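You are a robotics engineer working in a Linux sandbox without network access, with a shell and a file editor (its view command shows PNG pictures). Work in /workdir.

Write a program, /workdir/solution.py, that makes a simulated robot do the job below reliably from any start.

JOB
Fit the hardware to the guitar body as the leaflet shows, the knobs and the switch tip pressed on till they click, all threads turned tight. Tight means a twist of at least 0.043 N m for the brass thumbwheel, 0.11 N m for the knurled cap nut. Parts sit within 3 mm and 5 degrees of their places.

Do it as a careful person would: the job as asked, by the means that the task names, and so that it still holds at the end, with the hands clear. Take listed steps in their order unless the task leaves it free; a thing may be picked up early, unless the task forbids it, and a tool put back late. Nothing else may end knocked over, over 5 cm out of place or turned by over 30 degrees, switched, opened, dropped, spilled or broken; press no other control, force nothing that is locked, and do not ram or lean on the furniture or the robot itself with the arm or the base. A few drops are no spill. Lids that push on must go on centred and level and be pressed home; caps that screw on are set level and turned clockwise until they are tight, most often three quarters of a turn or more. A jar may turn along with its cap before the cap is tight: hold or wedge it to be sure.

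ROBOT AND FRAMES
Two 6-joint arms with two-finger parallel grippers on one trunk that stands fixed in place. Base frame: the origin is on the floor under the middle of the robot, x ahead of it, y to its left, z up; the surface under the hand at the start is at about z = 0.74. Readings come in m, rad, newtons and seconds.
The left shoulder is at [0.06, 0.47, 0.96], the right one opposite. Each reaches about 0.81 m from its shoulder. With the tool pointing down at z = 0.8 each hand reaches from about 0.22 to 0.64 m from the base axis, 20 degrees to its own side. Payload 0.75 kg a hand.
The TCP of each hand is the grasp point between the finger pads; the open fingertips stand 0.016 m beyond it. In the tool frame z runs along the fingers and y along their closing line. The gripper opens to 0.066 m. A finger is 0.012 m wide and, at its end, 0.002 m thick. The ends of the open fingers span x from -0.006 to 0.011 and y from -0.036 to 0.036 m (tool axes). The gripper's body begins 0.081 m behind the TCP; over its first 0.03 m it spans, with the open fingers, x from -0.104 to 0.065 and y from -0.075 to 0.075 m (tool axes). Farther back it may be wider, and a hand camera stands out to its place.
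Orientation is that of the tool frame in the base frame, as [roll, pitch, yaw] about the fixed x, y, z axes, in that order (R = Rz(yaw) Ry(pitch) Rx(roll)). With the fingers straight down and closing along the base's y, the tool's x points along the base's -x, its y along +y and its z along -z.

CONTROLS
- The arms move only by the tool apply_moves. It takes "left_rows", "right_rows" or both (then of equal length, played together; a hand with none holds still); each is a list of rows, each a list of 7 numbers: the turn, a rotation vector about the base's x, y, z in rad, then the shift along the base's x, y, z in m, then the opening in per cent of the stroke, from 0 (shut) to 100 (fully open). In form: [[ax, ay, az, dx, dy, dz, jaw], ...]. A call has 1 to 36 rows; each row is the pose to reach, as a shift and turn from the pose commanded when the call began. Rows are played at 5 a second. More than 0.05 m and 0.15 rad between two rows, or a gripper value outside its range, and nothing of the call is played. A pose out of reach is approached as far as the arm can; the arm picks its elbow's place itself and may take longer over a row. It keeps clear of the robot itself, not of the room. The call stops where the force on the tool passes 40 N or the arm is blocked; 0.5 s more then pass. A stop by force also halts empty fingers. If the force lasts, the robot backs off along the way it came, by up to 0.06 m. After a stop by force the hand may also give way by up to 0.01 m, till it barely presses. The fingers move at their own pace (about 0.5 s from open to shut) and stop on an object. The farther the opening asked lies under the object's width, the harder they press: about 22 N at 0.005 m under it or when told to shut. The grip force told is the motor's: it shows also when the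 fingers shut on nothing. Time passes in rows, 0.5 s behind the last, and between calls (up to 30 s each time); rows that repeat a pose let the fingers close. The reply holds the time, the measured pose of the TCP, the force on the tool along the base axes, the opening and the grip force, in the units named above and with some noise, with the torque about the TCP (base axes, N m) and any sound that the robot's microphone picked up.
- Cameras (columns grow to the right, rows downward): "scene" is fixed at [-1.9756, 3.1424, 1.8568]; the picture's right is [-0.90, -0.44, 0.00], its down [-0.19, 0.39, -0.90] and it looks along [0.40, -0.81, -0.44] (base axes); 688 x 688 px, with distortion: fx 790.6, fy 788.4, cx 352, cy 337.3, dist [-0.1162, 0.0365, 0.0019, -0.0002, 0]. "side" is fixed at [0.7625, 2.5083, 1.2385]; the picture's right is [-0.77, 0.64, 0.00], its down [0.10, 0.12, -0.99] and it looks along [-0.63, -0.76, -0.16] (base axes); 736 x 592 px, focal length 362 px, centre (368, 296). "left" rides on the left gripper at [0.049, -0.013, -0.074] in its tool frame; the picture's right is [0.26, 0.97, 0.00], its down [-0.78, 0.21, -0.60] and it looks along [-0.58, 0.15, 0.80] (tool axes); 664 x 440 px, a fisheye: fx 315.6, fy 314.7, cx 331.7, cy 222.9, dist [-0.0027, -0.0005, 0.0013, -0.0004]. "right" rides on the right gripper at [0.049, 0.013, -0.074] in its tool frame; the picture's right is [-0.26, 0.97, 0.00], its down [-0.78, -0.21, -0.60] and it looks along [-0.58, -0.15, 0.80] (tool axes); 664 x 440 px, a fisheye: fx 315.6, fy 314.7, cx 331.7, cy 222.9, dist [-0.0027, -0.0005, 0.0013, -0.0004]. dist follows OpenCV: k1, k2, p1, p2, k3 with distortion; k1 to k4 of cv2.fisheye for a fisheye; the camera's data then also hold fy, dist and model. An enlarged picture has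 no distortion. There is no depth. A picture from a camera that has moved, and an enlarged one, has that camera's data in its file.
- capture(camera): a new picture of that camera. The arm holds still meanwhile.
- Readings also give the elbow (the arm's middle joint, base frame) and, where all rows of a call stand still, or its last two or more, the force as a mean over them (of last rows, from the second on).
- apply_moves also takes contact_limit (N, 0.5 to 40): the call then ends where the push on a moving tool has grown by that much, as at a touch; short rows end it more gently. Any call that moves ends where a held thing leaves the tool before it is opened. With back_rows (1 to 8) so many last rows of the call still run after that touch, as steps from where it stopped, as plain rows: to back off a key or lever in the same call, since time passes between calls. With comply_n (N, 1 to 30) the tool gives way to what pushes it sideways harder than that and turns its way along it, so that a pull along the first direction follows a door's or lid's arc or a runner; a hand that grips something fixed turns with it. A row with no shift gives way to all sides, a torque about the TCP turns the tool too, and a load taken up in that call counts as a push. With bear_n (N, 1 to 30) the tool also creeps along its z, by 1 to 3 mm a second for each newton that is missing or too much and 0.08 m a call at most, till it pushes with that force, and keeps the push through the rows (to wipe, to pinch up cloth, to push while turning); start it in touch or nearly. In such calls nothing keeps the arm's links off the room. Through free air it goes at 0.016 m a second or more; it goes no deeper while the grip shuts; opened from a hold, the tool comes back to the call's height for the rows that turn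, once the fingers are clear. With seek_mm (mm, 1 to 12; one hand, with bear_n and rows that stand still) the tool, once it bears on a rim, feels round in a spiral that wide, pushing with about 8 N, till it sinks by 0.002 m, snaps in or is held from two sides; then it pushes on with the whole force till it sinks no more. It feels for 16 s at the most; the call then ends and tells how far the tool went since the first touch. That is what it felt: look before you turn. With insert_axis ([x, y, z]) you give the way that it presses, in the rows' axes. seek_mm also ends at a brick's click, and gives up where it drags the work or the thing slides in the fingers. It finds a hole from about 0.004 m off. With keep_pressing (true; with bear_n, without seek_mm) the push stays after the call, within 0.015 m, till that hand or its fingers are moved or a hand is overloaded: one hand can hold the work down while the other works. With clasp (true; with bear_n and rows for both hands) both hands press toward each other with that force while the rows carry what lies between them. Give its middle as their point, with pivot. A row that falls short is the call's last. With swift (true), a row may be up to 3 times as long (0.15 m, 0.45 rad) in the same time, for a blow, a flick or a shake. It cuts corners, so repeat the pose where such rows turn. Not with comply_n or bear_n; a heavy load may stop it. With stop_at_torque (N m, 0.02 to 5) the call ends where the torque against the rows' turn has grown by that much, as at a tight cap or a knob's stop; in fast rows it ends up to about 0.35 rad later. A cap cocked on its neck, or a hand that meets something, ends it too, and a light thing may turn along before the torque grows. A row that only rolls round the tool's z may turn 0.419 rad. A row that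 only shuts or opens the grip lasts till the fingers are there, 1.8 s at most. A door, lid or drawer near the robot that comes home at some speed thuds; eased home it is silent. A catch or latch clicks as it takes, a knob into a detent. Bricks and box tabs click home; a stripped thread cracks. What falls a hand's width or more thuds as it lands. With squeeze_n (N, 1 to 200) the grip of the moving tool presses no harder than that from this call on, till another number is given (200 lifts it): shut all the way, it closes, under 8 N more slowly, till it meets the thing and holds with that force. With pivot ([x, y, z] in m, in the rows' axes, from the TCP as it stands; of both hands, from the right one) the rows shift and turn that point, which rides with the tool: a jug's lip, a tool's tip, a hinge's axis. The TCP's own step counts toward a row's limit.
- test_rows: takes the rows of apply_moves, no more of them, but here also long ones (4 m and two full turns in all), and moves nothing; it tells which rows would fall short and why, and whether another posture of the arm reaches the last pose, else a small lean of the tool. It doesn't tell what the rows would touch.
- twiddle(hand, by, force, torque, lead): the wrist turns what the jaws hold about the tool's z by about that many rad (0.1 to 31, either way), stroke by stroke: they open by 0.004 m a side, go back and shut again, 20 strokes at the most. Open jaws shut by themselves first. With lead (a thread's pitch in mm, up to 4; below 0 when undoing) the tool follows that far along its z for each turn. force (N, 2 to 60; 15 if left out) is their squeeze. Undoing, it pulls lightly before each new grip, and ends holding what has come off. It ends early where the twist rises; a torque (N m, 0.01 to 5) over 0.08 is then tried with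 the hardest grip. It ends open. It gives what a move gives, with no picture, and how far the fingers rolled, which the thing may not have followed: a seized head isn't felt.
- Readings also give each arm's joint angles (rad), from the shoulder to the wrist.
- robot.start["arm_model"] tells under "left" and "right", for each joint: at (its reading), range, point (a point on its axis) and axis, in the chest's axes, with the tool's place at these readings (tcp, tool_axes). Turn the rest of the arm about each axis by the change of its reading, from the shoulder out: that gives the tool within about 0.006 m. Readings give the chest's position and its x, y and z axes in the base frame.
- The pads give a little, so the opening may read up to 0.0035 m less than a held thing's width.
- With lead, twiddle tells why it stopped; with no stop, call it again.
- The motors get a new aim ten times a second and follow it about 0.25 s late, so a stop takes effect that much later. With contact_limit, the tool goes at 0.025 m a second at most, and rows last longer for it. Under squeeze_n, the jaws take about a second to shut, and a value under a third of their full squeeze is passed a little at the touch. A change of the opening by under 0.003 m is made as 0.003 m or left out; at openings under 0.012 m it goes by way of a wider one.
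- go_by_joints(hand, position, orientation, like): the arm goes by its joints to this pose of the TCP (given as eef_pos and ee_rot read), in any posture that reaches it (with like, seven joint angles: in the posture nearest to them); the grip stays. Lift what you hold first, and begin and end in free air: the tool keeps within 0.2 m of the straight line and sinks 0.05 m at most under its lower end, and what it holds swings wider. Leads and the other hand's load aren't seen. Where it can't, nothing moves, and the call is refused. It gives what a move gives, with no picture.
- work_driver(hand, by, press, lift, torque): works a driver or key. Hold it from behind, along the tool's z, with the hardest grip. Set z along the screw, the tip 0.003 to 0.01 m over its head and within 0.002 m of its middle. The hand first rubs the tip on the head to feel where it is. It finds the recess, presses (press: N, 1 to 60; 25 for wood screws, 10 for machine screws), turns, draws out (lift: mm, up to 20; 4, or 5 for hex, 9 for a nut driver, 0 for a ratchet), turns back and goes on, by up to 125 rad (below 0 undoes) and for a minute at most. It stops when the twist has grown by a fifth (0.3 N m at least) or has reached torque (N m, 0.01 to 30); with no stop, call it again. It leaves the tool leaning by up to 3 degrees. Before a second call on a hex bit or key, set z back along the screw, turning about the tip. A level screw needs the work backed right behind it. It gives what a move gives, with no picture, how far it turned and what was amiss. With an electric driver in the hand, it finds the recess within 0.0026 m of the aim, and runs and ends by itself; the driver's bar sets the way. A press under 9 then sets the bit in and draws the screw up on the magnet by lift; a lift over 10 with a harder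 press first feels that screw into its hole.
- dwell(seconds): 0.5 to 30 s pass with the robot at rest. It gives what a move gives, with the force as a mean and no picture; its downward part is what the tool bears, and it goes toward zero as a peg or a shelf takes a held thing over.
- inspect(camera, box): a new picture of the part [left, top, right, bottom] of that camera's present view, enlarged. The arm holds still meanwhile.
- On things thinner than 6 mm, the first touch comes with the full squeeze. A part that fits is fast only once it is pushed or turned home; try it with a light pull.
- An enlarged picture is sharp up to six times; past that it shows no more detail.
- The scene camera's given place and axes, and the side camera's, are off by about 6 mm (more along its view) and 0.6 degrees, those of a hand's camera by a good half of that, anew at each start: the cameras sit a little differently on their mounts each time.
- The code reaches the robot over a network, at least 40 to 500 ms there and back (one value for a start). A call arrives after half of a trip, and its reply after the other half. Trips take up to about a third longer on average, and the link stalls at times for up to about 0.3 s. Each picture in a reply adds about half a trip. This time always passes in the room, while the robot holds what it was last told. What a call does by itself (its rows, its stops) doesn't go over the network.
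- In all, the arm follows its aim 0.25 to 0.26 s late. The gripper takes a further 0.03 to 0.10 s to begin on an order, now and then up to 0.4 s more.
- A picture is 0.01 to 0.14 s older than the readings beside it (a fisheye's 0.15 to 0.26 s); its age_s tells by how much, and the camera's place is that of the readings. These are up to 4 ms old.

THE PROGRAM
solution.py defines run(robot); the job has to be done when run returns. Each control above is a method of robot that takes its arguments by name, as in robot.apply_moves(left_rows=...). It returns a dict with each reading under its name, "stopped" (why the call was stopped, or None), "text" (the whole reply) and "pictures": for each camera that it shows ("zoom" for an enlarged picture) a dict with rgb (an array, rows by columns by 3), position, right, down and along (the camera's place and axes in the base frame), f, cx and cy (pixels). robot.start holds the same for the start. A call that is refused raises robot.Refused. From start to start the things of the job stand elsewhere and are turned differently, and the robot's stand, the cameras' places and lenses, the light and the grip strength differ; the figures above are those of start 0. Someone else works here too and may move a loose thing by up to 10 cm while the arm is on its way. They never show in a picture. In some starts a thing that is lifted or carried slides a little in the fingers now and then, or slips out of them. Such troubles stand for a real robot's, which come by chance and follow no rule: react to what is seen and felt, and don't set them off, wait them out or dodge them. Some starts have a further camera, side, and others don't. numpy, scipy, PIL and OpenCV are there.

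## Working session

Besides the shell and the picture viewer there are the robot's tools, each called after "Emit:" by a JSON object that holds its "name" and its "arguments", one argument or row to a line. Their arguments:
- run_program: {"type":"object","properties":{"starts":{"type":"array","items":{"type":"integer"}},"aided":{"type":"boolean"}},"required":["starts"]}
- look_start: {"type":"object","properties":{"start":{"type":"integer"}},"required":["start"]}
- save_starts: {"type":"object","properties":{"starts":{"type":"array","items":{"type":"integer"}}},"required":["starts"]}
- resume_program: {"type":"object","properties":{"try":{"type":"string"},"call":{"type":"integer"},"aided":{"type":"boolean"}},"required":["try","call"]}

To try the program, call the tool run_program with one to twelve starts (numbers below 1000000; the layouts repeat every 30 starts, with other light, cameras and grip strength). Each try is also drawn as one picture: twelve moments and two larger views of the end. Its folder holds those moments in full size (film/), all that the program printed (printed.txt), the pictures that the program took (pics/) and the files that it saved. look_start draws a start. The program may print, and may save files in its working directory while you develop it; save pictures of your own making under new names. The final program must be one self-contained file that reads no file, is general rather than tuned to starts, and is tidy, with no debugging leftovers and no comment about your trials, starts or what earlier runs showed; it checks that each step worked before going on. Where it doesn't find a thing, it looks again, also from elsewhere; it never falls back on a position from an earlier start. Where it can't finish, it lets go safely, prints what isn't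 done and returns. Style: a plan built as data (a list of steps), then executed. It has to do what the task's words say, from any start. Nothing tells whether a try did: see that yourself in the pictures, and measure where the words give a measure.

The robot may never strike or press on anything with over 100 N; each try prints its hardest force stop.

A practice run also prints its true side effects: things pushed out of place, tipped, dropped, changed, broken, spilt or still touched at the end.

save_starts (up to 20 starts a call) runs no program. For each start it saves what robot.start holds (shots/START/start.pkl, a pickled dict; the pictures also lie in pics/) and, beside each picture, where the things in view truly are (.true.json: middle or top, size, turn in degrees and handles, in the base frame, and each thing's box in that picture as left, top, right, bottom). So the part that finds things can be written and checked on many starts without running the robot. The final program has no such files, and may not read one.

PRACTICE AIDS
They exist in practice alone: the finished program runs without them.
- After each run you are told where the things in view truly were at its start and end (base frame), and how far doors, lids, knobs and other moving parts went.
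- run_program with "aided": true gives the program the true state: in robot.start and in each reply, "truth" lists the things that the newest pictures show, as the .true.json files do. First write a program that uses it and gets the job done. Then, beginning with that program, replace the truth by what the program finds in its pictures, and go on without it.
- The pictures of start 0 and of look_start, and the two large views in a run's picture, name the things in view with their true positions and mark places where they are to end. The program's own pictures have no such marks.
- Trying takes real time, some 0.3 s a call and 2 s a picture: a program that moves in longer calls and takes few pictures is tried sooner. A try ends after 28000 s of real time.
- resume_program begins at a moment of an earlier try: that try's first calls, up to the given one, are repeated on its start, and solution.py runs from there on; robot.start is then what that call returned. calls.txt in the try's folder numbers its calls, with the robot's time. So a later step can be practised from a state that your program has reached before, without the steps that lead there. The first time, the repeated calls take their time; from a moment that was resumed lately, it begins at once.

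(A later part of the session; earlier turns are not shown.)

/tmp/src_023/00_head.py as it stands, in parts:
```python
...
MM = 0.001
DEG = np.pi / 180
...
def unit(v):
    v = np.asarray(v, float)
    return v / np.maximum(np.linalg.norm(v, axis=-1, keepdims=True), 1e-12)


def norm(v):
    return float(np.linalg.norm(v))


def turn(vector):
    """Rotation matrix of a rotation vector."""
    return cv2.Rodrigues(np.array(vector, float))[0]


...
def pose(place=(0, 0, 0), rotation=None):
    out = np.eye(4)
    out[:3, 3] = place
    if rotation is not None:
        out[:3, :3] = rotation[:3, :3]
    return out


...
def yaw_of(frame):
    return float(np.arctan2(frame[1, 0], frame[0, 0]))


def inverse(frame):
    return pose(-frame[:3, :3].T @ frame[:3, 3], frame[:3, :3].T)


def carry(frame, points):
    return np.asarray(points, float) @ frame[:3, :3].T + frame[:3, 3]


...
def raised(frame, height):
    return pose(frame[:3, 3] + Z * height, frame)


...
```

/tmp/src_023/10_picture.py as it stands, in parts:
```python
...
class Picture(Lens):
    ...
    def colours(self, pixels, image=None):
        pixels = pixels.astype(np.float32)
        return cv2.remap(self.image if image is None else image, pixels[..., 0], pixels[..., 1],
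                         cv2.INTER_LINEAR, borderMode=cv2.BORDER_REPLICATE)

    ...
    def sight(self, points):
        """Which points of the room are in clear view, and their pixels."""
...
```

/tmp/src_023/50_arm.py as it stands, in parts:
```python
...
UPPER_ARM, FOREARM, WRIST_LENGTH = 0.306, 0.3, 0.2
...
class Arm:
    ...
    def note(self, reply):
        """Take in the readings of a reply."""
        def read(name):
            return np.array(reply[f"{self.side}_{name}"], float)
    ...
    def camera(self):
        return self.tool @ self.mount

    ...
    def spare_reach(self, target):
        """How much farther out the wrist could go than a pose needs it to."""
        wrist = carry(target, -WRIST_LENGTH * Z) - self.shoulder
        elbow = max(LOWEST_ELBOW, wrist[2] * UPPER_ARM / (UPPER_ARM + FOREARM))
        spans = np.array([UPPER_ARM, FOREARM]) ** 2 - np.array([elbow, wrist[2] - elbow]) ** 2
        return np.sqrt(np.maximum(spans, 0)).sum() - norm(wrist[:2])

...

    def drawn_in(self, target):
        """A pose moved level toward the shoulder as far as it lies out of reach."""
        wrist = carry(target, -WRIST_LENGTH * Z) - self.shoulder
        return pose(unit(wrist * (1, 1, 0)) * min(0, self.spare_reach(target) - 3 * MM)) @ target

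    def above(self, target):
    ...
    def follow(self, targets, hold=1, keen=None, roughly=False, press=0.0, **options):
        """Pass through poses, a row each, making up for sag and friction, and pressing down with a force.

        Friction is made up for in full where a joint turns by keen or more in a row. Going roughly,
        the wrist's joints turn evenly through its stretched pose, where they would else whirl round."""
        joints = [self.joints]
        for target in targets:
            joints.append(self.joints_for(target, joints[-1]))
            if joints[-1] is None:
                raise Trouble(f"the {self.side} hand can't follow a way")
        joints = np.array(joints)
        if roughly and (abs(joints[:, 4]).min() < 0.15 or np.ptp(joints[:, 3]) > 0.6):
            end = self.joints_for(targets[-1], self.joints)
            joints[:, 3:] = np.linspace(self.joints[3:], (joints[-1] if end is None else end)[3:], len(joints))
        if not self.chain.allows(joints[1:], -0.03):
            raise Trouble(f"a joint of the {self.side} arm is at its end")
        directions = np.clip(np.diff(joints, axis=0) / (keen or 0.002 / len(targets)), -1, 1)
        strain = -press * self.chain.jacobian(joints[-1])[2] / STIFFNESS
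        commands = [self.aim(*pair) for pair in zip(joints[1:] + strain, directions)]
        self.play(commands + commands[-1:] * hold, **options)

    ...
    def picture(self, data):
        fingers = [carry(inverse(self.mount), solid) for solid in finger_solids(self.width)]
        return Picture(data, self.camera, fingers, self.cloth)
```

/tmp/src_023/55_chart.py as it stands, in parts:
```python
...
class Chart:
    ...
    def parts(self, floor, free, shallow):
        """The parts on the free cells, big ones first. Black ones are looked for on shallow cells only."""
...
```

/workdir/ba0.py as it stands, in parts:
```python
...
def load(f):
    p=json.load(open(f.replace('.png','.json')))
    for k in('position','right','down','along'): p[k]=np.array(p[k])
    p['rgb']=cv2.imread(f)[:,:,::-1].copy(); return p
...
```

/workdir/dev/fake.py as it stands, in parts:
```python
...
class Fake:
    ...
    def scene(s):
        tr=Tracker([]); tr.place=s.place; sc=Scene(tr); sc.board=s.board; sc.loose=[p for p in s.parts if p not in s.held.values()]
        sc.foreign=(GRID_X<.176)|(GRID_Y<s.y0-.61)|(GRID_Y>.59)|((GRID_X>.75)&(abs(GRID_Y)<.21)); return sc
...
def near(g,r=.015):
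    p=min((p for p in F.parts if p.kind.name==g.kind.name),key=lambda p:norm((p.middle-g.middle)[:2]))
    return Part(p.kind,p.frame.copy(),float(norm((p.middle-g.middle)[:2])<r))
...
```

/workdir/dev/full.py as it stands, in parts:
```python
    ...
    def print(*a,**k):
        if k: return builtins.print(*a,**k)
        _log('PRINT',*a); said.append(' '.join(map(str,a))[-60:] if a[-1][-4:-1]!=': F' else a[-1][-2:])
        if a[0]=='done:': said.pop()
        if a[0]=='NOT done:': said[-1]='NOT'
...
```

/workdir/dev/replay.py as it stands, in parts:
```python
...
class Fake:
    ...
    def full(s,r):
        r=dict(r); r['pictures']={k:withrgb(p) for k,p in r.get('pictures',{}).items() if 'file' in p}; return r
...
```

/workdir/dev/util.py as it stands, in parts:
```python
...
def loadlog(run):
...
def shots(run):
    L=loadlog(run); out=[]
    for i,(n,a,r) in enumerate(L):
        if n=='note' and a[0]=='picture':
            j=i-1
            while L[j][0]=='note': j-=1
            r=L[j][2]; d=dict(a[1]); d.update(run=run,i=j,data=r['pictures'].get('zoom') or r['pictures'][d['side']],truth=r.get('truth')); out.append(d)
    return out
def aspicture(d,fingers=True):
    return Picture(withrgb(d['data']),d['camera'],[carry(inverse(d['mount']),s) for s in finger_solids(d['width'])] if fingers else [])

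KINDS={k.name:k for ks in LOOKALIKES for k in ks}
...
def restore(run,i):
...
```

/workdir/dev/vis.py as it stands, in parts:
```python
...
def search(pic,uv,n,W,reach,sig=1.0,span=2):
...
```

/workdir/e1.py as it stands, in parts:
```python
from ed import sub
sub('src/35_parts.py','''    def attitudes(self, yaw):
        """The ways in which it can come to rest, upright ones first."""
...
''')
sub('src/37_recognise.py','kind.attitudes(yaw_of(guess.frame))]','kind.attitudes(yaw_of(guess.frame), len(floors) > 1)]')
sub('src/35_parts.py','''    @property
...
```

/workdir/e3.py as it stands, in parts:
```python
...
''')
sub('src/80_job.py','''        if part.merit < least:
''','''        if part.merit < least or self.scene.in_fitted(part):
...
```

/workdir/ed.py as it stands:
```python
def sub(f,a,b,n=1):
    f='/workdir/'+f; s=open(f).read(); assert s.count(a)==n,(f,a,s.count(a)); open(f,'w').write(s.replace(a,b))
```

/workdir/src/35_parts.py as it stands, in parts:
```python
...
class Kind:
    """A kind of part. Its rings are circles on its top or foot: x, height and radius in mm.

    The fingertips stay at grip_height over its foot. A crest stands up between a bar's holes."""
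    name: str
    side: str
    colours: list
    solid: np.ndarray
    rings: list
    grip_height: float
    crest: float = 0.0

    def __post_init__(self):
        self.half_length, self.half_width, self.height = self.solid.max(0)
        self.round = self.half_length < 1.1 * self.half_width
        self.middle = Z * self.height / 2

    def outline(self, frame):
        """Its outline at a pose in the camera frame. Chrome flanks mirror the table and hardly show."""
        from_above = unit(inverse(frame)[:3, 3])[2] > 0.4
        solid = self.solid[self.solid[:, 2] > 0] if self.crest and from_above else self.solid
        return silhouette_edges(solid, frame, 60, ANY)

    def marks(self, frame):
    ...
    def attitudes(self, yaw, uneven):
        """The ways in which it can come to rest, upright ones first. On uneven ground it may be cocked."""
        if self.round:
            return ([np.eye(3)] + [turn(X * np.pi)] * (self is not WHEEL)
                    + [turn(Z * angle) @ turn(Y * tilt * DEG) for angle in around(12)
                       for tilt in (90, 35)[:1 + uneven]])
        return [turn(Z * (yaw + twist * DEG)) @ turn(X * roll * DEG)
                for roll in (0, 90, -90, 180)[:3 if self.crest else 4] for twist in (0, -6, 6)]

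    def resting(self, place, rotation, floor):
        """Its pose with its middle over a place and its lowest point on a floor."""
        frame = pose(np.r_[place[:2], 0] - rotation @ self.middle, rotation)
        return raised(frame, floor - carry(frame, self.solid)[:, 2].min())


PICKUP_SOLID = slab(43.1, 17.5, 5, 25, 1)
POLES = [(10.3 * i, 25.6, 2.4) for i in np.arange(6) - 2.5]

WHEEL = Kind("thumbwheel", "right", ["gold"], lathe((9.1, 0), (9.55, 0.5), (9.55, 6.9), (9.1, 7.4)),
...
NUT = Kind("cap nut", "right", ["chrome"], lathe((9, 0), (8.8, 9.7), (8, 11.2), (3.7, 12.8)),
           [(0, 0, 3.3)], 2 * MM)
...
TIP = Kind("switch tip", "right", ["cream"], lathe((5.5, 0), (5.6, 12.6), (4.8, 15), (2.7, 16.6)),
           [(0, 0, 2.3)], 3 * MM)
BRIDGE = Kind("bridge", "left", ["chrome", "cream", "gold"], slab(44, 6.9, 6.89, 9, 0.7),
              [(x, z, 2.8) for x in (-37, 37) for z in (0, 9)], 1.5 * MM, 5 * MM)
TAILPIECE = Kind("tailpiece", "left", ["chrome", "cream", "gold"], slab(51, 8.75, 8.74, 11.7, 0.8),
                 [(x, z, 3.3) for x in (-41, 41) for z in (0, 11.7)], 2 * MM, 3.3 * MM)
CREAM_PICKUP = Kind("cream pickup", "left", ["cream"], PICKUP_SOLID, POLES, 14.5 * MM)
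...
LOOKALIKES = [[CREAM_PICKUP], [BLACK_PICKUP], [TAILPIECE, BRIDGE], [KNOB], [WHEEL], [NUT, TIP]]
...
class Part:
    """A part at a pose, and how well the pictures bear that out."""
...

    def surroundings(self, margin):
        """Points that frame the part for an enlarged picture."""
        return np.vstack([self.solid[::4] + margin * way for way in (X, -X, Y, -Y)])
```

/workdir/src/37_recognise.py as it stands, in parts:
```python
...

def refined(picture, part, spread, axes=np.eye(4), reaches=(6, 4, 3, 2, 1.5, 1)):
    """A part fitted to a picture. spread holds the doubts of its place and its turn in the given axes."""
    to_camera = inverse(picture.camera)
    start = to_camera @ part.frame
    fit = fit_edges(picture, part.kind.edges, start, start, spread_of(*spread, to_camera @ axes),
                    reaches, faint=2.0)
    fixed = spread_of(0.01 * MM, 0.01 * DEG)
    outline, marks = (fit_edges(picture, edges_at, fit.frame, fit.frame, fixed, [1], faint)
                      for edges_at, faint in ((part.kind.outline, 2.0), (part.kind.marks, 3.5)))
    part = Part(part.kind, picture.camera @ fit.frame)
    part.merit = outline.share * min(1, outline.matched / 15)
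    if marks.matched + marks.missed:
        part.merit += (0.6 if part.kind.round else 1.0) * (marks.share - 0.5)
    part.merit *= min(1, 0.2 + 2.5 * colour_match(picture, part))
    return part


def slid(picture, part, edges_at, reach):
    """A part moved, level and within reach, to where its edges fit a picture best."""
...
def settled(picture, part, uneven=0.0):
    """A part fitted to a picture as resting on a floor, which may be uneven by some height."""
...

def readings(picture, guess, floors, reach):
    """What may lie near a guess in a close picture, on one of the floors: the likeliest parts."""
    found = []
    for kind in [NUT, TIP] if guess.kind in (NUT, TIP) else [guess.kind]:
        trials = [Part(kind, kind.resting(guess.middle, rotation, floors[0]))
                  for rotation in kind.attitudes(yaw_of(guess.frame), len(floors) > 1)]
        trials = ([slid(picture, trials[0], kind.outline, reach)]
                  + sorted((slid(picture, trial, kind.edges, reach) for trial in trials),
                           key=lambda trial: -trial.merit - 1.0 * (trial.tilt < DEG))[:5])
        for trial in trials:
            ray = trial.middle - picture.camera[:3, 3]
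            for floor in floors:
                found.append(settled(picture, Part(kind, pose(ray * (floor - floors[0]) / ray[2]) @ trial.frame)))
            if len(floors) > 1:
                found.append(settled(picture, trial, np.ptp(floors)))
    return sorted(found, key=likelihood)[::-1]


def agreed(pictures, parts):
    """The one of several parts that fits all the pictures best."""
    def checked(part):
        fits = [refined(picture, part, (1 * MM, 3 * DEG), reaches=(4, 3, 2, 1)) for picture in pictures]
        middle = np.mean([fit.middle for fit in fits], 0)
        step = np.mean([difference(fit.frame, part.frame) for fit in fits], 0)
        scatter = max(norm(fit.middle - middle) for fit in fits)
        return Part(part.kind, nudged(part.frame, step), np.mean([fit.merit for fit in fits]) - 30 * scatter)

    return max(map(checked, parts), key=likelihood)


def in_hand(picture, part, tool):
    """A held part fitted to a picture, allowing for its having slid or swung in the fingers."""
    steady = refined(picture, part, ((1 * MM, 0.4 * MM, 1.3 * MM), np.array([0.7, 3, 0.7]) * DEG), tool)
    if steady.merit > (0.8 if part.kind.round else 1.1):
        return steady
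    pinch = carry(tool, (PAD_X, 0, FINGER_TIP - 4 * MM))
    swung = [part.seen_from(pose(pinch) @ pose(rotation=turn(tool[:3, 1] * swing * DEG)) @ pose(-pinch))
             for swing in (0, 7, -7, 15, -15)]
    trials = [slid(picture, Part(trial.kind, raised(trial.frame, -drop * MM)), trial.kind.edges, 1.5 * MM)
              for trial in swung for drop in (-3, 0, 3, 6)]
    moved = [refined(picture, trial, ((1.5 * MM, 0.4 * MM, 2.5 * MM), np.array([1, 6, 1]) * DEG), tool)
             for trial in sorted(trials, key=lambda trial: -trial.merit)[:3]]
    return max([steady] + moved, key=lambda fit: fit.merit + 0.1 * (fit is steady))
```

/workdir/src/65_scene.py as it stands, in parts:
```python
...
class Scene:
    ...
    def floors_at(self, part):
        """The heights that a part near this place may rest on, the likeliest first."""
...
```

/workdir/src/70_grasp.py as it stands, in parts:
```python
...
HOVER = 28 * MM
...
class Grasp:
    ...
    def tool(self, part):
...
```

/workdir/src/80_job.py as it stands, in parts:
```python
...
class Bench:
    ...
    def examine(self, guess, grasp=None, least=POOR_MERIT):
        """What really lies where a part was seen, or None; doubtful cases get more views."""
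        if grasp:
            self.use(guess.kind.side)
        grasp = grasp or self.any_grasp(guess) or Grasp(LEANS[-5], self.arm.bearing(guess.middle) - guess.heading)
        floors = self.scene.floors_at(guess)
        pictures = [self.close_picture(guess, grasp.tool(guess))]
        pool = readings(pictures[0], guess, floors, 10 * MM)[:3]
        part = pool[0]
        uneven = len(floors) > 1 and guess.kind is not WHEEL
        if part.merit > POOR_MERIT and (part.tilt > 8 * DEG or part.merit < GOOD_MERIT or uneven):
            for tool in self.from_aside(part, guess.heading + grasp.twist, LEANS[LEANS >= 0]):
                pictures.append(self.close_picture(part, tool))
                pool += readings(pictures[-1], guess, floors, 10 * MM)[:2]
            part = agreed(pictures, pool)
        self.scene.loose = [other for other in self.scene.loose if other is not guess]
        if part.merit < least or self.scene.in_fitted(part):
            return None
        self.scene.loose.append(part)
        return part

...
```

```bash
cd /workdir && cat > t61.py <<'E'
exec(open('dev/util.py').read())
run='024_start41'; b=restore(run,10); L=[x for x in loadlog(run) if x[0]!='note']
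a=b.arms['left']
for c in (745,746,747,748,751,752):
    r=L[c][2]
    if 'left_eef_pos' in r: a.note(r); print(c,L[c][0],a.tool[:3,3],a.spare_reach(a.tool),a.joints,a.spare_reach(raised(a.tool,HOVER)))
E
python3 t61.py; grep -l "can't follow\|is at its end\|can't reach" runs/02*/out.txt runs/01[89]*/out.txt; cat src/40_kin.py
```

```text
745 apply_moves [ 0.387 -0.027  0.797] 0.0021990612868103554 [ 0.985  1.168  0.481  0.018  1.518 -2.773] 0.0022257753490546595
746 apply_moves [ 0.387 -0.027  0.797] 0.002178460344345212 [ 0.985  1.168  0.481  0.02   1.522 -2.773] 0.002198316954207802
747 apply_moves [ 0.387 -0.027  0.827] 0.0020599138206904843 [ 0.985  1.156  0.406  0.017  1.605 -2.773] -0.0007120005050584854
748 apply_moves [ 0.388 -0.029  0.834] 0.0011783294299279046 [ 0.985  1.168  0.36   0.018  1.632 -2.773] -0.002224118237535988
751 apply_moves [ 0.389 -0.03   0.839] -0.00023812479089058147 [ 0.985  1.213  0.25   0.02   1.693 -2.773] -0.004181531055458376
752 apply_moves [ 0.391 -0.034  0.898] 0.0023342664836082383 [ 0.985  1.222  0.035  0.021  1.814 -2.77 ] -0.004961016594720369
runs/024_start41/out.txt
runs/019_start2/out.txt
# ---------------------------------------------------------------- arm kinematics

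MOVING_JOINTS = [0, 1, 3, 4, 5, 6]


class Chain:
    """The six joints of an arm, from the model that the robot gives at the start."""

    def __init__(self, model, chest):
        def column(name):
            return np.array(model[name], float)[MOVING_JOINTS]
        self.at, self.limits, self.axes = column("at"), column("range"), unit(column("axis"))
        self.points = carry(chest, column("point"))
        self.axes = self.axes @ chest[:3, :3].T
        self.tool = chest @ pose(model["tcp"], Rotation.from_matrix(np.transpose(model["tool_axes"])).as_matrix())
        self.shoulder = self.points[1]

    def links(self, joints):
        """The tool's pose, and every joint's axis and a point on it."""
        frame, axes, points = np.eye(4), np.zeros((6, 3)), np.zeros((6, 3))
        for i in range(6):
            axes[i], points[i] = frame[:3, :3] @ self.axes[i], carry(frame, self.points[i])
            rotation = turn(self.axes[i] * (joints[i] - self.at[i]))
            frame = frame @ pose(self.points[i] - rotation @ self.points[i], rotation)
        return frame @ self.tool, axes, points

    def forward(self, joints):
        return self.links(joints)[0]

    def jacobian(self, joints):
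        tool, axes, points = self.links(joints)
        return np.c_[np.cross(axes, tool[:3, 3] - points), axes].T

    def solve(self, target, joints):
        """Joint angles for a pose, from rough ones and heedless of limits, and how far they miss it."""
        joints = np.array(joints, float)
        for _ in range(50):
            miss = difference(target, self.forward(joints))
            if abs(miss).max() < 1e-6:
                break
            slope = self.jacobian(joints)
            step = np.linalg.solve(slope.T @ slope + 1e-6 * np.eye(6), slope.T @ miss)
            joints += step * min(1, 0.3 / abs(step).max())
            joints[:3] = np.clip(joints[:3], *self.limits[:3].T)
        return joints, float(abs(miss).max())

    def allows(self, joints, margin=0.0):
        return bool(np.all((joints > self.limits[:, 0] + margin) & (joints < self.limits[:, 1] - margin)))
```

```bash
cd /workdir && cat > e4.py <<'E'
from ed import sub
# --- arm: ways that bulge out of reach
sub('src/50_arm.py','''    def drawn_in(self, target):
        """A pose moved level toward the shoulder as far as it lies out of reach."""
        wrist = carry(target, -WRIST_LENGTH * Z) - self.shoulder
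        return pose(unit(wrist * (1, 1, 0)) * min(0, self.spare_reach(target) - 3 * MM)) @ target
''','''    def drawn_in(self, target, spare=3 * MM):
        """A pose moved level toward the shoulder as far as it lies out of reach."""
        wrist = carry(target, -WRIST_LENGTH * Z) - self.shoulder
        return pose(unit(wrist * (1, 1, 0)) * min(0, self.spare_reach(target) - spare)) @ target
''')
sub('src/50_arm.py','''        for target in targets:
            joints.append(''','''        for target in [self.drawn_in(target, -1 * MM) for target in targets[:-1]] + targets[-1:]:
            joints.append(''')
# --- parts
sub('src/35_parts.py','''    The fingertips stay at grip_height over its foot. A crest stands up between a bar's holes."""''',
'''    The fingertips stay at grip_height over its foot. A crest stands up between a bar's holes.
    On its back it comes to rest at a roll of upset degrees."""''')
sub('src/35_parts.py','''    crest: float = 0.0

    def __post_init__(self):
        self.half_length, self.half_width, self.height = self.solid.max(0)
''','''    crest: float = 0.0
    upset: float = 180.0

    def __post_init__(self):
        self.half_length, self.half_width, self.height = self.solid.max(0)
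''')
sub('src/35_parts.py','''        from_above = unit(inverse(frame)[:3, 3])[2] > 0.4
        solid = self.solid[self.solid[:, 2] > 0] if self.crest and from_above else self.solid
        return''','''        facing = unit(inverse(frame)[:3, 3])[2]
        shown = (self.solid[:, 2] > 0) == (facing > 0)
        solid = self.solid[shown] if self.crest and abs(facing) > 0.4 else self.solid
        return''')
sub('src/35_parts.py','''        return [turn(Z * (yaw + twist * DEG)) @ turn(X * roll * DEG)
                for roll in (0, 90, -90, 180)[:3 if self.crest else 4] for twist in (0, -6, 6)]
''','''        return [turn(Z * (yaw + twist * DEG)) @ turn(X * roll * DEG)
                for roll in (0, 90, -90, self.upset, -self.upset) for twist in (0, -6, 6)]
''')
sub('src/35_parts.py','''        return raised(frame, floor - carry(frame, self.solid)[:, 2].min())
''','''        points = np.vstack([self.solid, Z * (self.height + self.crest)])
        return raised(frame, floor - carry(frame, points)[:, 2].min())
''')
sub('src/35_parts.py','''POLES = [(10.3 * i, 25.6, 2.4) for i in np.arange(6) - 2.5]
''','''POLE_PITCH = 10.3
POLES = [(POLE_PITCH * i, 25.6, 2.4) for i in np.arange(6) - 2.5]
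''')
sub('src/35_parts.py','1.5 * MM, 5 * MM)','1.5 * MM, 5 * MM, 130)')
sub('src/35_parts.py','2 * MM, 3.3 * MM)','2 * MM, 3.3 * MM, 166)')
sub('src/35_parts.py','''    def surroundings(self, margin):
''','''    def turned_over(self):
        return replace(self, frame=self.frame @ pose(Z * self.kind.height, turn(X * np.pi)))

    def shifted(self):
        """A long part one pole piece farther either way, where its edges would look much the same."""
        return [] if self.kind.round else [
            replace(self, frame=self.frame @ pose(X * way * POLE_PITCH * MM)) for way in (1, -1)]

    def surroundings(self, margin):
''')
# --- recognise
sub('src/37_recognise.py','''    for kind in [NUT, TIP] if guess.kind in (NUT, TIP) else [guess.kind]:
''','''    for kind in next(kinds for kinds in LOOKALIKES if guess.kind in kinds):
''')
sub('src/37_recognise.py','''    return sorted(found, key=likelihood)[::-1]
''','''    found += [settled(picture, trial) for trial in max(found, key=likelihood).shifted()]
    return sorted(found, key=likelihood)[::-1]
''')
sub('src/37_recognise.py','''              for trial in swung for drop in (-3, 0, 3, 6)]
''','''              for trial in swung + part.shifted() for drop in (-3, 0, 3, 6)]
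''')
sub('src/37_recognise.py','''def refined(picture''','''def relief(picture, part):
    """The sharpest steps of brightness on a long part's top, which only its crest or pole pieces make."""
    kind = part.kind
    x, y = np.meshgrid(np.arange(-0.7, 0.7, 0.01) * kind.half_length, np.linspace(-0.5, 0.5, 15) * kind.half_width)
    seen, pixels = picture.sight(carry(part.frame, np.c_[x.ravel(), y.ravel(), np.full(x.size, kind.height)]))
    shade = np.log(picture.colours(pixels.reshape(*x.shape, 2)) + 4)[..., 2]
    shade[~seen.reshape(x.shape)] = np.nan
    steps = np.hypot(shade[2:, 1:-1] - shade[:-2, 1:-1], shade[1:-1, 2:] - shade[1:-1, :-2])
    return np.percentile(np.nan_to_num(steps), 98)


def refined(picture''')
E
python3 e4.py; sed -n 1,58p src/10_picture.py; grep -n "def best_shift" -A32 src/10_picture.py
cat > t62.py <<'E'
exec(open('dev/util.py').read())
import re
# all examine calls: guess from the log, first picture
E=[]
for f in sorted(glob.glob('runs/02[0-4]*/out.txt')):
    run=f[5:-8]; T=open(f).read().splitlines(); S=None
    for k,l in enumerate(T):
        m=re.search(r'#(\d+) +examine> ([a-z ]+) \[(.*?)\] tilt (\d+) head (-?\d+) m(\S+)',l)
        if not m: continue
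        e=next((x for x in T[k+1:k+40] if re.search(r'#\d+ +examine ',x) or 'PRINT' in x),'')
        if ' examine ' not in e: continue
        S=S or shots(run); c0,c1=int(m[1]),int(re.search(r'#(\d+)',e)[1])
        P=[s for s in S if c0<s['call']<=c1 and s['tag']=='close_picture']
        step=int(re.findall(r'==== STEP (\d+)','\n'.join(T[:k]))[-1])
        E.append(dict(run=run,step=step,kind=m[2],mid=np.array(m[3].split(),float)/1000,tilt=int(m[4]),head=int(m[5]),gm=float(m[6]),res=e.split('examine ')[1],shots=P))
pickle.dump(E,open('/tmp/examines.pkl','wb')); print(len(E))
E
python3 t62.py
```

```text
# ---------------------------------------------------------------- pictures and edge fitting

class Lens:
    """A pinhole or fisheye projection between camera coordinates and pixels."""

    def __init__(self, data):
        self.focal = np.array([data["f"], data.get("fy", data["f"])], float)
        self.centre = np.array([data["cx"], data["cy"]], float) - 0.5
        self.fisheye = np.array(data["dist"][:4]) if data.get("model") == "fisheye" else None
        self.size = np.array(data["rgb"].shape[1::-1])

    def bend(self, angle):
        return 1 + angle ** 2 * np.polyval(self.fisheye[::-1], angle ** 2)

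    def pixels(self, points):
        points = np.atleast_2d(points)
        if self.fisheye is None:
            scale = 1 / np.maximum(points[:, 2], 1e-4)
        else:
            radius = np.maximum(np.hypot(points[:, 0], points[:, 1]), 1e-9)
            angle = np.arctan2(radius, points[:, 2])
            scale = angle * self.bend(angle) / radius
        return points[:, :2] * scale[:, None] * self.focal + self.centre

    def rays(self, pixels):
        flat = (np.atleast_2d(pixels) - self.centre) / self.focal
        if self.fisheye is None:
            return unit(np.c_[flat, np.ones(len(flat))])
        radius = np.maximum(np.hypot(*flat.T), 1e-9)
        angle = radius / self.bend(radius / self.bend(radius))
        return np.c_[flat * (np.sin(angle) / radius)[:, None], np.cos(angle)]

    def shows(self, pixels, margin=4):
        return ((pixels > margin) & (pixels < self.size - 1 - margin)).all(1)


class Picture(Lens):
    """A picture with the place of its camera and the solids (camera frame) that block its view."""

    def __init__(self, data, camera=None, blockers=(), cloth=None):
        super().__init__(data)
        self.image = np.asarray(data["rgb"], np.float32)[..., :3]
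        self.camera = camera
        self.blockers = list(blockers)
        self.cloth = cloth
        self.zoom = self.focal[0] / 315

    def colours(self, pixels, image=None):
        pixels = pixels.astype(np.float32)
        return cv2.remap(self.image if image is None else image, pixels[..., 0], pixels[..., 1],
                         cv2.INTER_LINEAR, borderMode=cv2.BORDER_REPLICATE)

    def blocked(self, points, margin=0.012):
        out = points[:, 2] < 0.01
        for solid in self.blockers:
            out |= behind(points, solid, margin)
        return out

177:def best_shift(picture, edges, span, clip=10.0):
178-    """The turn of the view, within an angle, that best lays camera-frame edges on the picture."""
179-    keep, pixels, normals = project_edges(picture, edges)
180-    if keep.sum() < 6:
181-        return np.eye(3), -np.inf
182-    pixels, normals, colour = pixels[keep], normals[keep], edges.colour[keep]
183-    reach = span * picture.focal[0]
184-    blur = max(1.0, reach / 22)
185-    smooth = cv2.GaussianBlur(picture.image, (0, 0), blur)
186-    grid = np.linspace(-reach, reach, 2 * int(reach / blur) + 1)
187-    shifts = np.stack(np.meshgrid(grid, grid), -1).reshape(-1, 2)
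188-    spots = pixels[:, None] + shifts
189-    slopes = (picture.colours(spots + blur * normals[:, None], smooth)
190-              - picture.colours(spots - blur * normals[:, None], smooth)) / 2
191-    merit = np.clip(edge_response(slopes, colour), -0.3 * clip, clip).mean(0)
192-    middle = pixels.mean(0)
193-    return (turn_onto(picture.rays(middle)[0], picture.rays(middle + shifts[merit.argmax()])[0]),
194-            float(merit.max()))
195-
196-
197-@dataclass
198-class Fit:
199-    """A fitted pose (camera frame), the picture's information on it, and the edge points found or not."""
200-    frame: np.ndarray
201-    information: np.ndarray
202-    matched: int
203-    missed: int
204-
205-    @property
206-    def share(self):
207-        return self.matched / max(1, self.matched + self.missed)
208-
209-
694
```

```bash
cd /workdir && cat > t63.py <<'E'
exec(open('dev/util.py').read())
import re
E=pickle.load(open('/tmp/examines.pkl','rb')); half=int(sys.argv[1]); out=[]
for e in [e for e in E if not KINDS[e['kind']].round and e['shots']][half::2]:
    k=KINDS[e['kind']]; b=restore(e['run'],e['step']); d=e['shots'][0]; b.tracker.place=d['place']
    R=turn(Z*np.radians(e['head']))@turn(X*np.radians(e['tilt'])); guess=Part(k,pose(e['mid']-R@k.middle,R),e['gm'])
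    p=aspicture(d); p.cloth=d['cloth']; t0=time.time(); r=readings(p,guess,b.scene.floors_at(guess),16*MM); part=r[0]
    other=max([x.merit for x in r if x.kind is not part.kind or abs(x.tilt-part.tilt)>.5 or norm(x.middle-part.middle)>.006]+[0])
    m=re.search(r'\[(.*?)\] tilt (\d+).* m(\S+)',e['res']); tt=re.search(r'ttilt (\d+)',e['res'])
    dist=norm((np.array(m[1].split(),float)/1000-part.middle)[:2])*1000 if m else -1
    up=part if part.tilt<1.6 else part.turned_over()
    out.append((e['run'],d['call'],e['kind'],part.kind.name,float(m[3]) if m else -1,part.merit,other,dist,np.degrees(part.tilt),tt and int(tt[1]),relief(p,up),time.time()-t0))
pickle.dump(out,open(f'/tmp/o{half}.pkl','wb'))
E
export OMP_NUM_THREADS=1; python3 t63.py 0 & python3 t63.py 1; wait; cat > t64.py <<'E'
import pickle,numpy as np
O=pickle.load(open('/tmp/o0.pkl','rb'))+pickle.load(open('/tmp/o1.pkl','rb'))
f=lambda o:'%s #%d %s->%s old %.2f new %.2f other %.2f d %.1f tilt %.0f true %s relief %.3f t%.1f'%o
for k in('bridge','tailpiece','cream pickup','black pickup'):
    A=[o for o in O if o[2]==k and o[9]==0 and o[4]>0]
    print(k,len(A),'merit',np.percentile([o[5] for o in A],[0,10,50]).round(2),'gap',np.percentile([o[5]-o[6] for o in A],[0,10,50]).round(2),'relief',np.percentile([o[10] for o in A],[0,5,50]).round(3),'t',np.mean([o[11] for o in A]).round(1))
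for o in sorted(O):
    if o[9]!=0 or o[4]<0 or o[2]!=o[3] or o[7]>1.5 or o[8]>5 or o[5]<o[4]-.15: print(f(o))
E
python3 t64.py
```

```text
bridge 86 merit [0.72 1.28 1.4 ] gap [0.01 0.54 0.64] relief [0.367 1.401 1.682] t 2.4
tailpiece 66 merit [0.54 0.84 1.37] gap [-0.04  0.19  0.58] relief [0.151 0.161 0.315] t 2.5
cream pickup 36 merit [0.98 1.23 1.33] gap [0.19 0.27 0.33] relief [0.271 0.339 0.44 ] t 1.3
black pickup 38 merit [0.68 0.85 0.98] gap [-0.06  0.01  0.1 ] relief [1.312 1.488 1.639] t 1.4
020_start10 #304 tailpiece->tailpiece old 0.91 new 0.68 other 0.70 d 0.8 tilt 2 true 0 relief 0.352 t4.8
020_start12 #252 tailpiece->tailpiece old 1.33 new 0.87 other 0.65 d 1.1 tilt 0 true 0 relief 0.348 t2.4
020_start12 #499 black pickup->black pickup old -1.00 new 0.05 other 0.04 d -1.0 tilt 180 true None relief 0.438 t1.3
020_start13 #334 bridge->bridge old -1.00 new 0.06 other 0.06 d -1.0 tilt 1 true None relief 1.104 t4.7
020_start13 #344 bridge->tailpiece old -1.00 new 0.61 other 0.60 d -1.0 tilt 90 true None relief 0.443 t3.8
020_start13 #358 bridge->bridge old 0.64 new 0.67 other 0.58 d 4.9 tilt 127 true 129 relief 0.121 t3.0
020_start13 #379 bridge->tailpiece old 0.73 new 0.76 other 0.72 d 11.8 tilt 90 true 129 relief 0.530 t3.9
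020_start13 #393 bridge->bridge old 0.58 new 0.82 other 0.77 d 0.3 tilt 90 true 135 relief 0.080 t4.2
020_start13 #412 bridge->tailpiece old 0.43 new 0.65 other 0.64 d 3.2 tilt 92 true 129 relief 0.213 t3.7
020_start13 #427 bridge->bridge old 0.76 new 0.95 other 0.80 d 0.2 tilt 87 true 90 relief 0.109 t2.3
020_start13 #452 bridge->bridge old 0.70 new 0.87 other 0.77 d 0.4 tilt 85 true 90 relief 0.133 t2.2
020_start13 #476 bridge->bridge old 0.60 new 0.82 other 0.77 d 0.7 tilt 85 true 90 relief 0.152 t2.5
020_start13 #502 bridge->bridge old 0.66 new 0.47 other 0.36 d 2.8 tilt 1 true 90 relief 1.171 t2.6
020_start13 #538 bridge->bridge old 0.72 new 0.90 other 0.75 d 0.1 tilt 95 true 90 relief 0.136 t2.0
020_start13 #562 bridge->bridge old 0.69 new 0.85 other 0.77 d 0.8 tilt 85 true 90 relief 0.145 t2.0
020_start13 #586 bridge->bridge old 0.56 new 0.85 other 0.77 d 1.8 tilt 96 true 90 relief 0.133 t2.2
020_start13 #610 bridge->bridge old 0.63 new 0.92 other 0.80 d 0.4 tilt 85 true 90 relief 0.121 t2.1
020_start13 #634 bridge->bridge old 0.70 new 0.92 other 0.77 d 0.7 tilt 86 true 90 relief 0.135 t2.5
020_start13 #659 bridge->bridge old 0.67 new 0.90 other 0.78 d 0.6 tilt 95 true 90 relief 0.113 t2.3
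020_start13 #683 bridge->bridge old 0.66 new 0.87 other 0.73 d 0.4 tilt 85 true 90 relief 0.152 t2.5
020_start13 #707 bridge->bridge old 0.68 new 0.82 other 0.77 d 1.4 tilt 85 true 90 relief 0.154 t2.3
020_start17 #67 cream pickup->cream pickup old -1.00 new 0.00 other 0.00 d -1.0 tilt 180 true None relief 0.082 t1.4
020_start17 #96 tailpiece->bridge old -1.00 new 0.28 other 0.19 d -1.0 tilt 130 true None relief 0.293 t3.5
020_start2 #262 tailpiece->tailpiece old 1.43 new 0.54 other 0.46 d 4.0 tilt 2 true 0 relief 0.587 t2.1
020_start20 #279 bridge->bridge old -1.00 new -0.10 other 0.00 d -1.0 tilt 0 true None relief 0.119 t2.0
020_start20 #538 black pickup->black pickup old 0.65 new 0.99 other 0.81 d 11.3 tilt 0 true 0 relief 1.312 t0.8
020_start24 #519 black pickup->black pickup old 0.92 new 0.93 other 0.86 d 2.2 tilt 179 true 0 relief 1.616 t1.3
021_start14 #299 tailpiece->bridge old 1.14 new 0.67 other 0.65 d 1.6 tilt 90 true 0 relief 0.605 t2.3
021_start14 #547 black pickup->black pickup old 1.08 new 0.88 other 0.90 d 0.3 tilt 1 true 0 relief 1.651 t1.3
021_start15 #251 tailpiece->tailpiece old 1.25 new 0.85 other 0.43 d 0.5 tilt 2 true 0 relief 0.158 t2.2
021_start16 #308 tailpiece->tailpiece old 1.42 new 1.00 other 0.48 d 0.3 tilt 1 true 0 relief 0.192 t2.3
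022_start17 #67 cream pickup->cream pickup old -1.00 new 0.02 other 0.01 d -1.0 tilt 180 true None relief 0.116 t1.3
022_start17 #78 tailpiece->bridge old -1.00 new 0.20 other 0.15 d -1.0 tilt 130 true None relief 0.027 t3.8
023_start2 #468 tailpiece->tailpiece old 1.38 new 0.60 other 0.53 d 3.7 tilt 2 true 0 relief 0.298 t2.4
023_start3 #372 bridge->tailpiece old 1.27 new 0.85 other 0.84 d 24.3 tilt 90 true 0 relief 0.367 t2.0
023_start6 #379 bridge->bridge old 0.79 new 0.65 other 0.53 d 4.3 tilt 6 true 9 relief 2.238 t3.8
023_start6 #408 bridge->tailpiece old 0.42 new 0.81 other 0.77 d 5.7 tilt 81 true 9 relief 0.521 t4.4
024_start35 #108 black pickup->black pickup old -1.00 new 0.07 other 0.05 d -1.0 tilt 90 true None relief 0.288 t1.3
024_start35 #436 bridge->bridge old -1.00 new 0.04 other 0.07 d -1.0 tilt 0 true None relief 0.927 t4.9
024_start35 #602 tailpiece->tailpiece old -1.00 new 0.08 other 0.12 d -1.0 tilt 0 true None relief 0.927 t5.2
024_start35 #636 tailpiece->bridge old -1.00 new 0.80 other 0.79 d -1.0 tilt 132 true None relief 0.041 t3.8
024_start35 #646 tailpiece->tailpiece old 0.52 new 0.89 other 0.87 d 2.6 tilt 167 true 166 relief 0.057 t4.3
024_start35 #674 tailpiece->tailpiece old 1.01 new 1.01 other 0.87 d 0.6 tilt 166 true 166 relief 0.051 t4.1
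024_start35 #703 tailpiece->tailpiece old 0.99 new 1.28 other 1.04 d 1.1 tilt 166 true 166 relief 0.072 t2.4
024_start35 #980 cream pickup->cream pickup old 0.77 new 0.98 other 0.78 d 10.1 tilt 180 true 0 relief 0.440 t1.5
024_start35 #1074 cream pickup->cream pickup old 1.22 new 1.36 other 0.96 d 0.1 tilt 10 true 11 relief 0.463 t2.9
024_start35 #1086 cream pickup->cream pickup old 1.23 new 0.54 other 0.50 d 1.7 tilt 180 true 11 relief 0.546 t2.2
024_start35 #1138 cream pickup->cream pickup old 1.22 new 1.36 other 0.94 d 0.2 tilt 10 true 11 relief 0.452 t3.2
024_start35 #1150 cream pickup->cream pickup old 1.17 new 0.58 other 0.45 d 1.9 tilt 180 true 11 relief 0.582 t2.7
024_start35 #1203 cream pickup->cream pickup old 1.22 new 1.40 other 0.95 d 0.3 tilt 10 true 11 relief 0.467 t2.6
024_start35 #1215 cream pickup->cream pickup old 1.26 new 0.57 other 0.50 d 0.9 tilt 180 true 11 relief 0.577 t2.3
024_start36 #271 bridge->bridge old 0.55 new 0.72 other 0.67 d 7.4 tilt 1 true 0 relief 1.636 t4.5
024_start36 #1067 bridge->tailpiece old -1.00 new 0.04 other 0.03 d -1.0 tilt 0 true None relief 1.051 t5.6
```

```bash
cd /workdir && cat > e5.py <<'E'
from ed import sub
s=open('src/37_recognise.py').read()
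a=s.index('def relief('); b=s.index('def refined(picture'); s=s[:a]+s[b:]
a=s.index('def readings('); b=s.index('def agreed(')
s=s[:a]+'''def fits_near(picture, kind, near, floors, reach):
    """Parts of a kind fitted to a picture within reach of another part, resting on each of the floors."""
    trials = [Part(kind, kind.resting(near.middle, rotation, floors[0]))
              for rotation in kind.attitudes(yaw_of(near.frame), len(floors) > 1)]
    trials = ([slid(picture, trials[0], kind.outline, reach)]
              + sorted((slid(picture, trial, kind.edges, reach) for trial in trials),
                       key=lambda trial: -trial.merit - 1.0 * (trial.tilt < DEG))[:5])
    for trial in trials:
        ray = trial.middle - picture.camera[:3, 3]
        for floor in floors:
            yield settled(picture, Part(kind, pose(ray * (floor - floors[0]) / ray[2]) @ trial.frame))
        if len(floors) > 1:
            yield settled(picture, trial, np.ptp(floors))


def readings(picture, guess, floors):
    """What may lie near a guess in a close picture, on one of the floors: the likeliest parts."""
    kinds = next(kinds for kinds in LOOKALIKES if guess.kind in kinds)
    found = [part for kind in kinds for part in fits_near(picture, kind, guess, floors, 10 * MM)]
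    best = max(found, key=likelihood)
    if not best.kind.round and best.merit < 1.2:
        found += [part for near in [best] + best.shifted()
                  for part in fits_near(picture, guess.kind, near, floors, 5 * MM)]
    for part in found:
        part.merit -= 0.15 * (part.kind is not guess.kind and not part.kind.round)
    return sorted(found, key=likelihood)[::-1]


'''+s[b:]
open('src/37_recognise.py','w').write(s)
sub('src/80_job.py','guess, floors, 10 * MM)','guess, floors)',2)
sub('t63.py',',16*MM)',')'); sub('t63.py','relief(p,up)','max([x.merit for x in r if x.kind is part.kind and x.tilt<.3 and norm(x.middle-part.middle)>.006]+[0])')
E
python3 e5.py; export OMP_NUM_THREADS=1; python3 t63.py 0 & python3 t63.py 1; wait; python3 t64.py | sed 's/relief/shifted/'
```

```text
bridge 86 merit [1.02 1.3  1.4 ] gap [0.34 0.7  0.79] shifted [0. 0. 0.] t 2.1
tailpiece 66 merit [0.67 0.95 1.37] gap [-0.03  0.23  0.63] shifted [0. 0. 0.] t 2.9
cream pickup 36 merit [1.17 1.24 1.33] gap [0.21 0.27 0.35] shifted [0. 0. 0.] t 1.4
black pickup 38 merit [0.77 0.9  1.01] gap [-0.01  0.03  0.1 ] shifted [0.5   0.513 0.601] t 3.8
020_start12 #499 black pickup->black pickup old -1.00 new 0.05 other 0.04 d -1.0 tilt 90 true None shifted 0.000 t4.0
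020_start13 #334 bridge->bridge old -1.00 new 0.16 other 0.13 d -1.0 tilt 91 true None shifted 0.090 t7.7
020_start13 #344 bridge->bridge old -1.00 new 0.98 other 0.58 d -1.0 tilt 130 true None shifted 0.233 t8.4
020_start13 #358 bridge->bridge old 0.64 new 0.98 other 0.62 d 5.2 tilt 130 true 129 shifted 0.233 t5.6
020_start13 #379 bridge->bridge old 0.73 new 0.70 other 0.57 d 2.7 tilt 125 true 129 shifted 0.367 t7.0
020_start13 #393 bridge->bridge old 0.58 new 0.80 other 0.77 d 2.1 tilt 92 true 135 shifted 0.275 t7.0
020_start13 #412 bridge->bridge old 0.43 new 0.72 other 0.65 d 5.2 tilt 127 true 129 shifted 0.467 t6.4
020_start13 #427 bridge->bridge old 0.76 new 0.95 other 0.85 d 0.2 tilt 94 true 90 shifted 0.442 t3.7
020_start13 #452 bridge->bridge old 0.70 new 0.88 other 0.87 d 5.0 tilt 86 true 90 shifted 0.417 t5.2
020_start13 #476 bridge->bridge old 0.60 new 0.88 other 0.87 d 7.7 tilt 93 true 90 shifted 0.458 t5.2
020_start13 #502 bridge->bridge old 0.66 new 0.90 other 0.83 d 0.4 tilt 86 true 90 shifted 0.408 t5.7
020_start13 #538 bridge->bridge old 0.72 new 0.90 other 0.77 d 0.1 tilt 95 true 90 shifted 0.375 t4.6
020_start13 #562 bridge->bridge old 0.69 new 0.88 other 0.85 d 7.4 tilt 94 true 90 shifted 0.467 t4.6
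020_start13 #586 bridge->bridge old 0.56 new 0.90 other 0.85 d 7.8 tilt 86 true 90 shifted 0.442 t5.7
020_start13 #610 bridge->bridge old 0.63 new 0.92 other 0.82 d 0.4 tilt 85 true 90 shifted 0.350 t4.6
020_start13 #634 bridge->bridge old 0.70 new 0.93 other 0.80 d 0.7 tilt 86 true 90 shifted 0.392 t6.7
020_start13 #659 bridge->bridge old 0.67 new 0.90 other 0.88 d 0.6 tilt 95 true 90 shifted 0.367 t5.0
020_start13 #683 bridge->bridge old 0.66 new 0.87 other 0.87 d 6.2 tilt 87 true 90 shifted 0.458 t5.2
020_start13 #707 bridge->bridge old 0.68 new 0.92 other 0.82 d 7.3 tilt 86 true 90 shifted 0.458 t4.2
020_start17 #67 cream pickup->cream pickup old -1.00 new 0.00 other 0.00 d -1.0 tilt 180 true None shifted 0.000 t4.8
020_start17 #96 tailpiece->tailpiece old -1.00 new 0.22 other 0.13 d -1.0 tilt 166 true None shifted 0.000 t9.8
020_start20 #279 bridge->bridge old -1.00 new 0.01 other 0.00 d -1.0 tilt 90 true None shifted 0.000 t4.7
020_start20 #538 black pickup->black pickup old 0.65 new 1.04 other 0.86 d 11.3 tilt 0 true 0 shifted 0.653 t2.9
020_start7 #522 black pickup->black pickup old 0.88 new 0.92 other 0.83 d 1.4 tilt 180 true 0 shifted 0.517 t3.6
021_start14 #299 tailpiece->tailpiece old 1.14 new 0.67 other 0.56 d 6.7 tilt 88 true 0 shifted 0.218 t4.9
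021_start18 #273 tailpiece->tailpiece old 0.80 new 1.28 other 0.72 d 2.0 tilt 1 true 0 shifted 0.391 t5.0
021_start22 #597 black pickup->black pickup old 0.84 new 0.98 other 0.92 d 0.2 tilt 179 true 0 shifted 0.630 t3.1
022_start17 #67 cream pickup->cream pickup old -1.00 new 0.03 other 0.03 d -1.0 tilt 90 true None shifted 0.000 t2.6
022_start17 #78 tailpiece->tailpiece old -1.00 new 0.27 other 0.25 d -1.0 tilt 166 true None shifted 0.000 t5.9
023_start6 #379 bridge->bridge old 0.79 new 0.68 other 0.51 d 0.6 tilt 12 true 9 shifted 0.167 t6.3
023_start6 #408 bridge->bridge old 0.42 new 0.70 other 0.65 d 3.8 tilt 1 true 9 shifted 0.617 t9.8
024_start35 #108 black pickup->black pickup old -1.00 new 0.08 other 0.06 d -1.0 tilt 90 true None shifted 0.000 t4.1
024_start35 #436 bridge->bridge old -1.00 new 0.12 other 0.08 d -1.0 tilt 0 true None shifted 0.010 t7.3
024_start35 #602 tailpiece->tailpiece old -1.00 new 0.18 other 0.18 d -1.0 tilt 90 true None shifted 0.065 t12.8
024_start35 #636 tailpiece->tailpiece old -1.00 new 0.92 other 0.73 d -1.0 tilt 165 true None shifted 0.732 t11.1
024_start35 #646 tailpiece->tailpiece old 0.52 new 1.24 other 0.85 d 3.7 tilt 167 true 166 shifted 0.625 t9.3
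024_start35 #674 tailpiece->tailpiece old 1.01 new 0.99 other 0.90 d 0.6 tilt 166 true 166 shifted 0.642 t12.2
024_start35 #703 tailpiece->tailpiece old 0.99 new 1.28 other 1.04 d 1.1 tilt 166 true 166 shifted 0.000 t2.2
024_start35 #980 cream pickup->cream pickup old 0.77 new 1.33 other 0.98 d 10.2 tilt 0 true 0 shifted 0.794 t5.0
024_start35 #1074 cream pickup->cream pickup old 1.22 new 1.36 other 0.58 d 0.1 tilt 10 true 11 shifted 0.377 t1.9
024_start35 #1086 cream pickup->cream pickup old 1.23 new 1.28 other 0.88 d 0.2 tilt 10 true 11 shifted 0.272 t8.5
024_start35 #1138 cream pickup->cream pickup old 1.22 new 1.36 other 0.58 d 0.2 tilt 10 true 11 shifted 0.452 t1.8
024_start35 #1150 cream pickup->cream pickup old 1.17 new 0.62 other 0.50 d 17.3 tilt 168 true 11 shifted 0.287 t6.9
024_start35 #1203 cream pickup->cream pickup old 1.22 new 1.40 other 0.58 d 0.3 tilt 10 true 11 shifted 0.422 t2.6
024_start35 #1215 cream pickup->cream pickup old 1.26 new 1.19 other 0.69 d 0.2 tilt 10 true 11 shifted 0.257 t7.3
024_start36 #271 bridge->bridge old 0.55 new 1.26 other 0.65 d 7.6 tilt 2 true 0 shifted 0.575 t12.8
024_start36 #326 tailpiece->tailpiece old 0.84 new 0.84 other 0.58 d 2.1 tilt 0 true 0 shifted 0.425 t7.2
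024_start36 #392 tailpiece->tailpiece old 0.74 new 0.86 other 0.77 d 1.3 tilt 178 true 0 shifted 0.450 t9.0
024_start36 #1067 bridge->bridge old -1.00 new 0.01 other 0.03 d -1.0 tilt 0 true None shifted 0.005 t12.1
024_start41 #353 tailpiece->tailpiece old 0.94 new 0.91 other 0.76 d 1.9 tilt 1 true 0 shifted 0.700 t13.1
```

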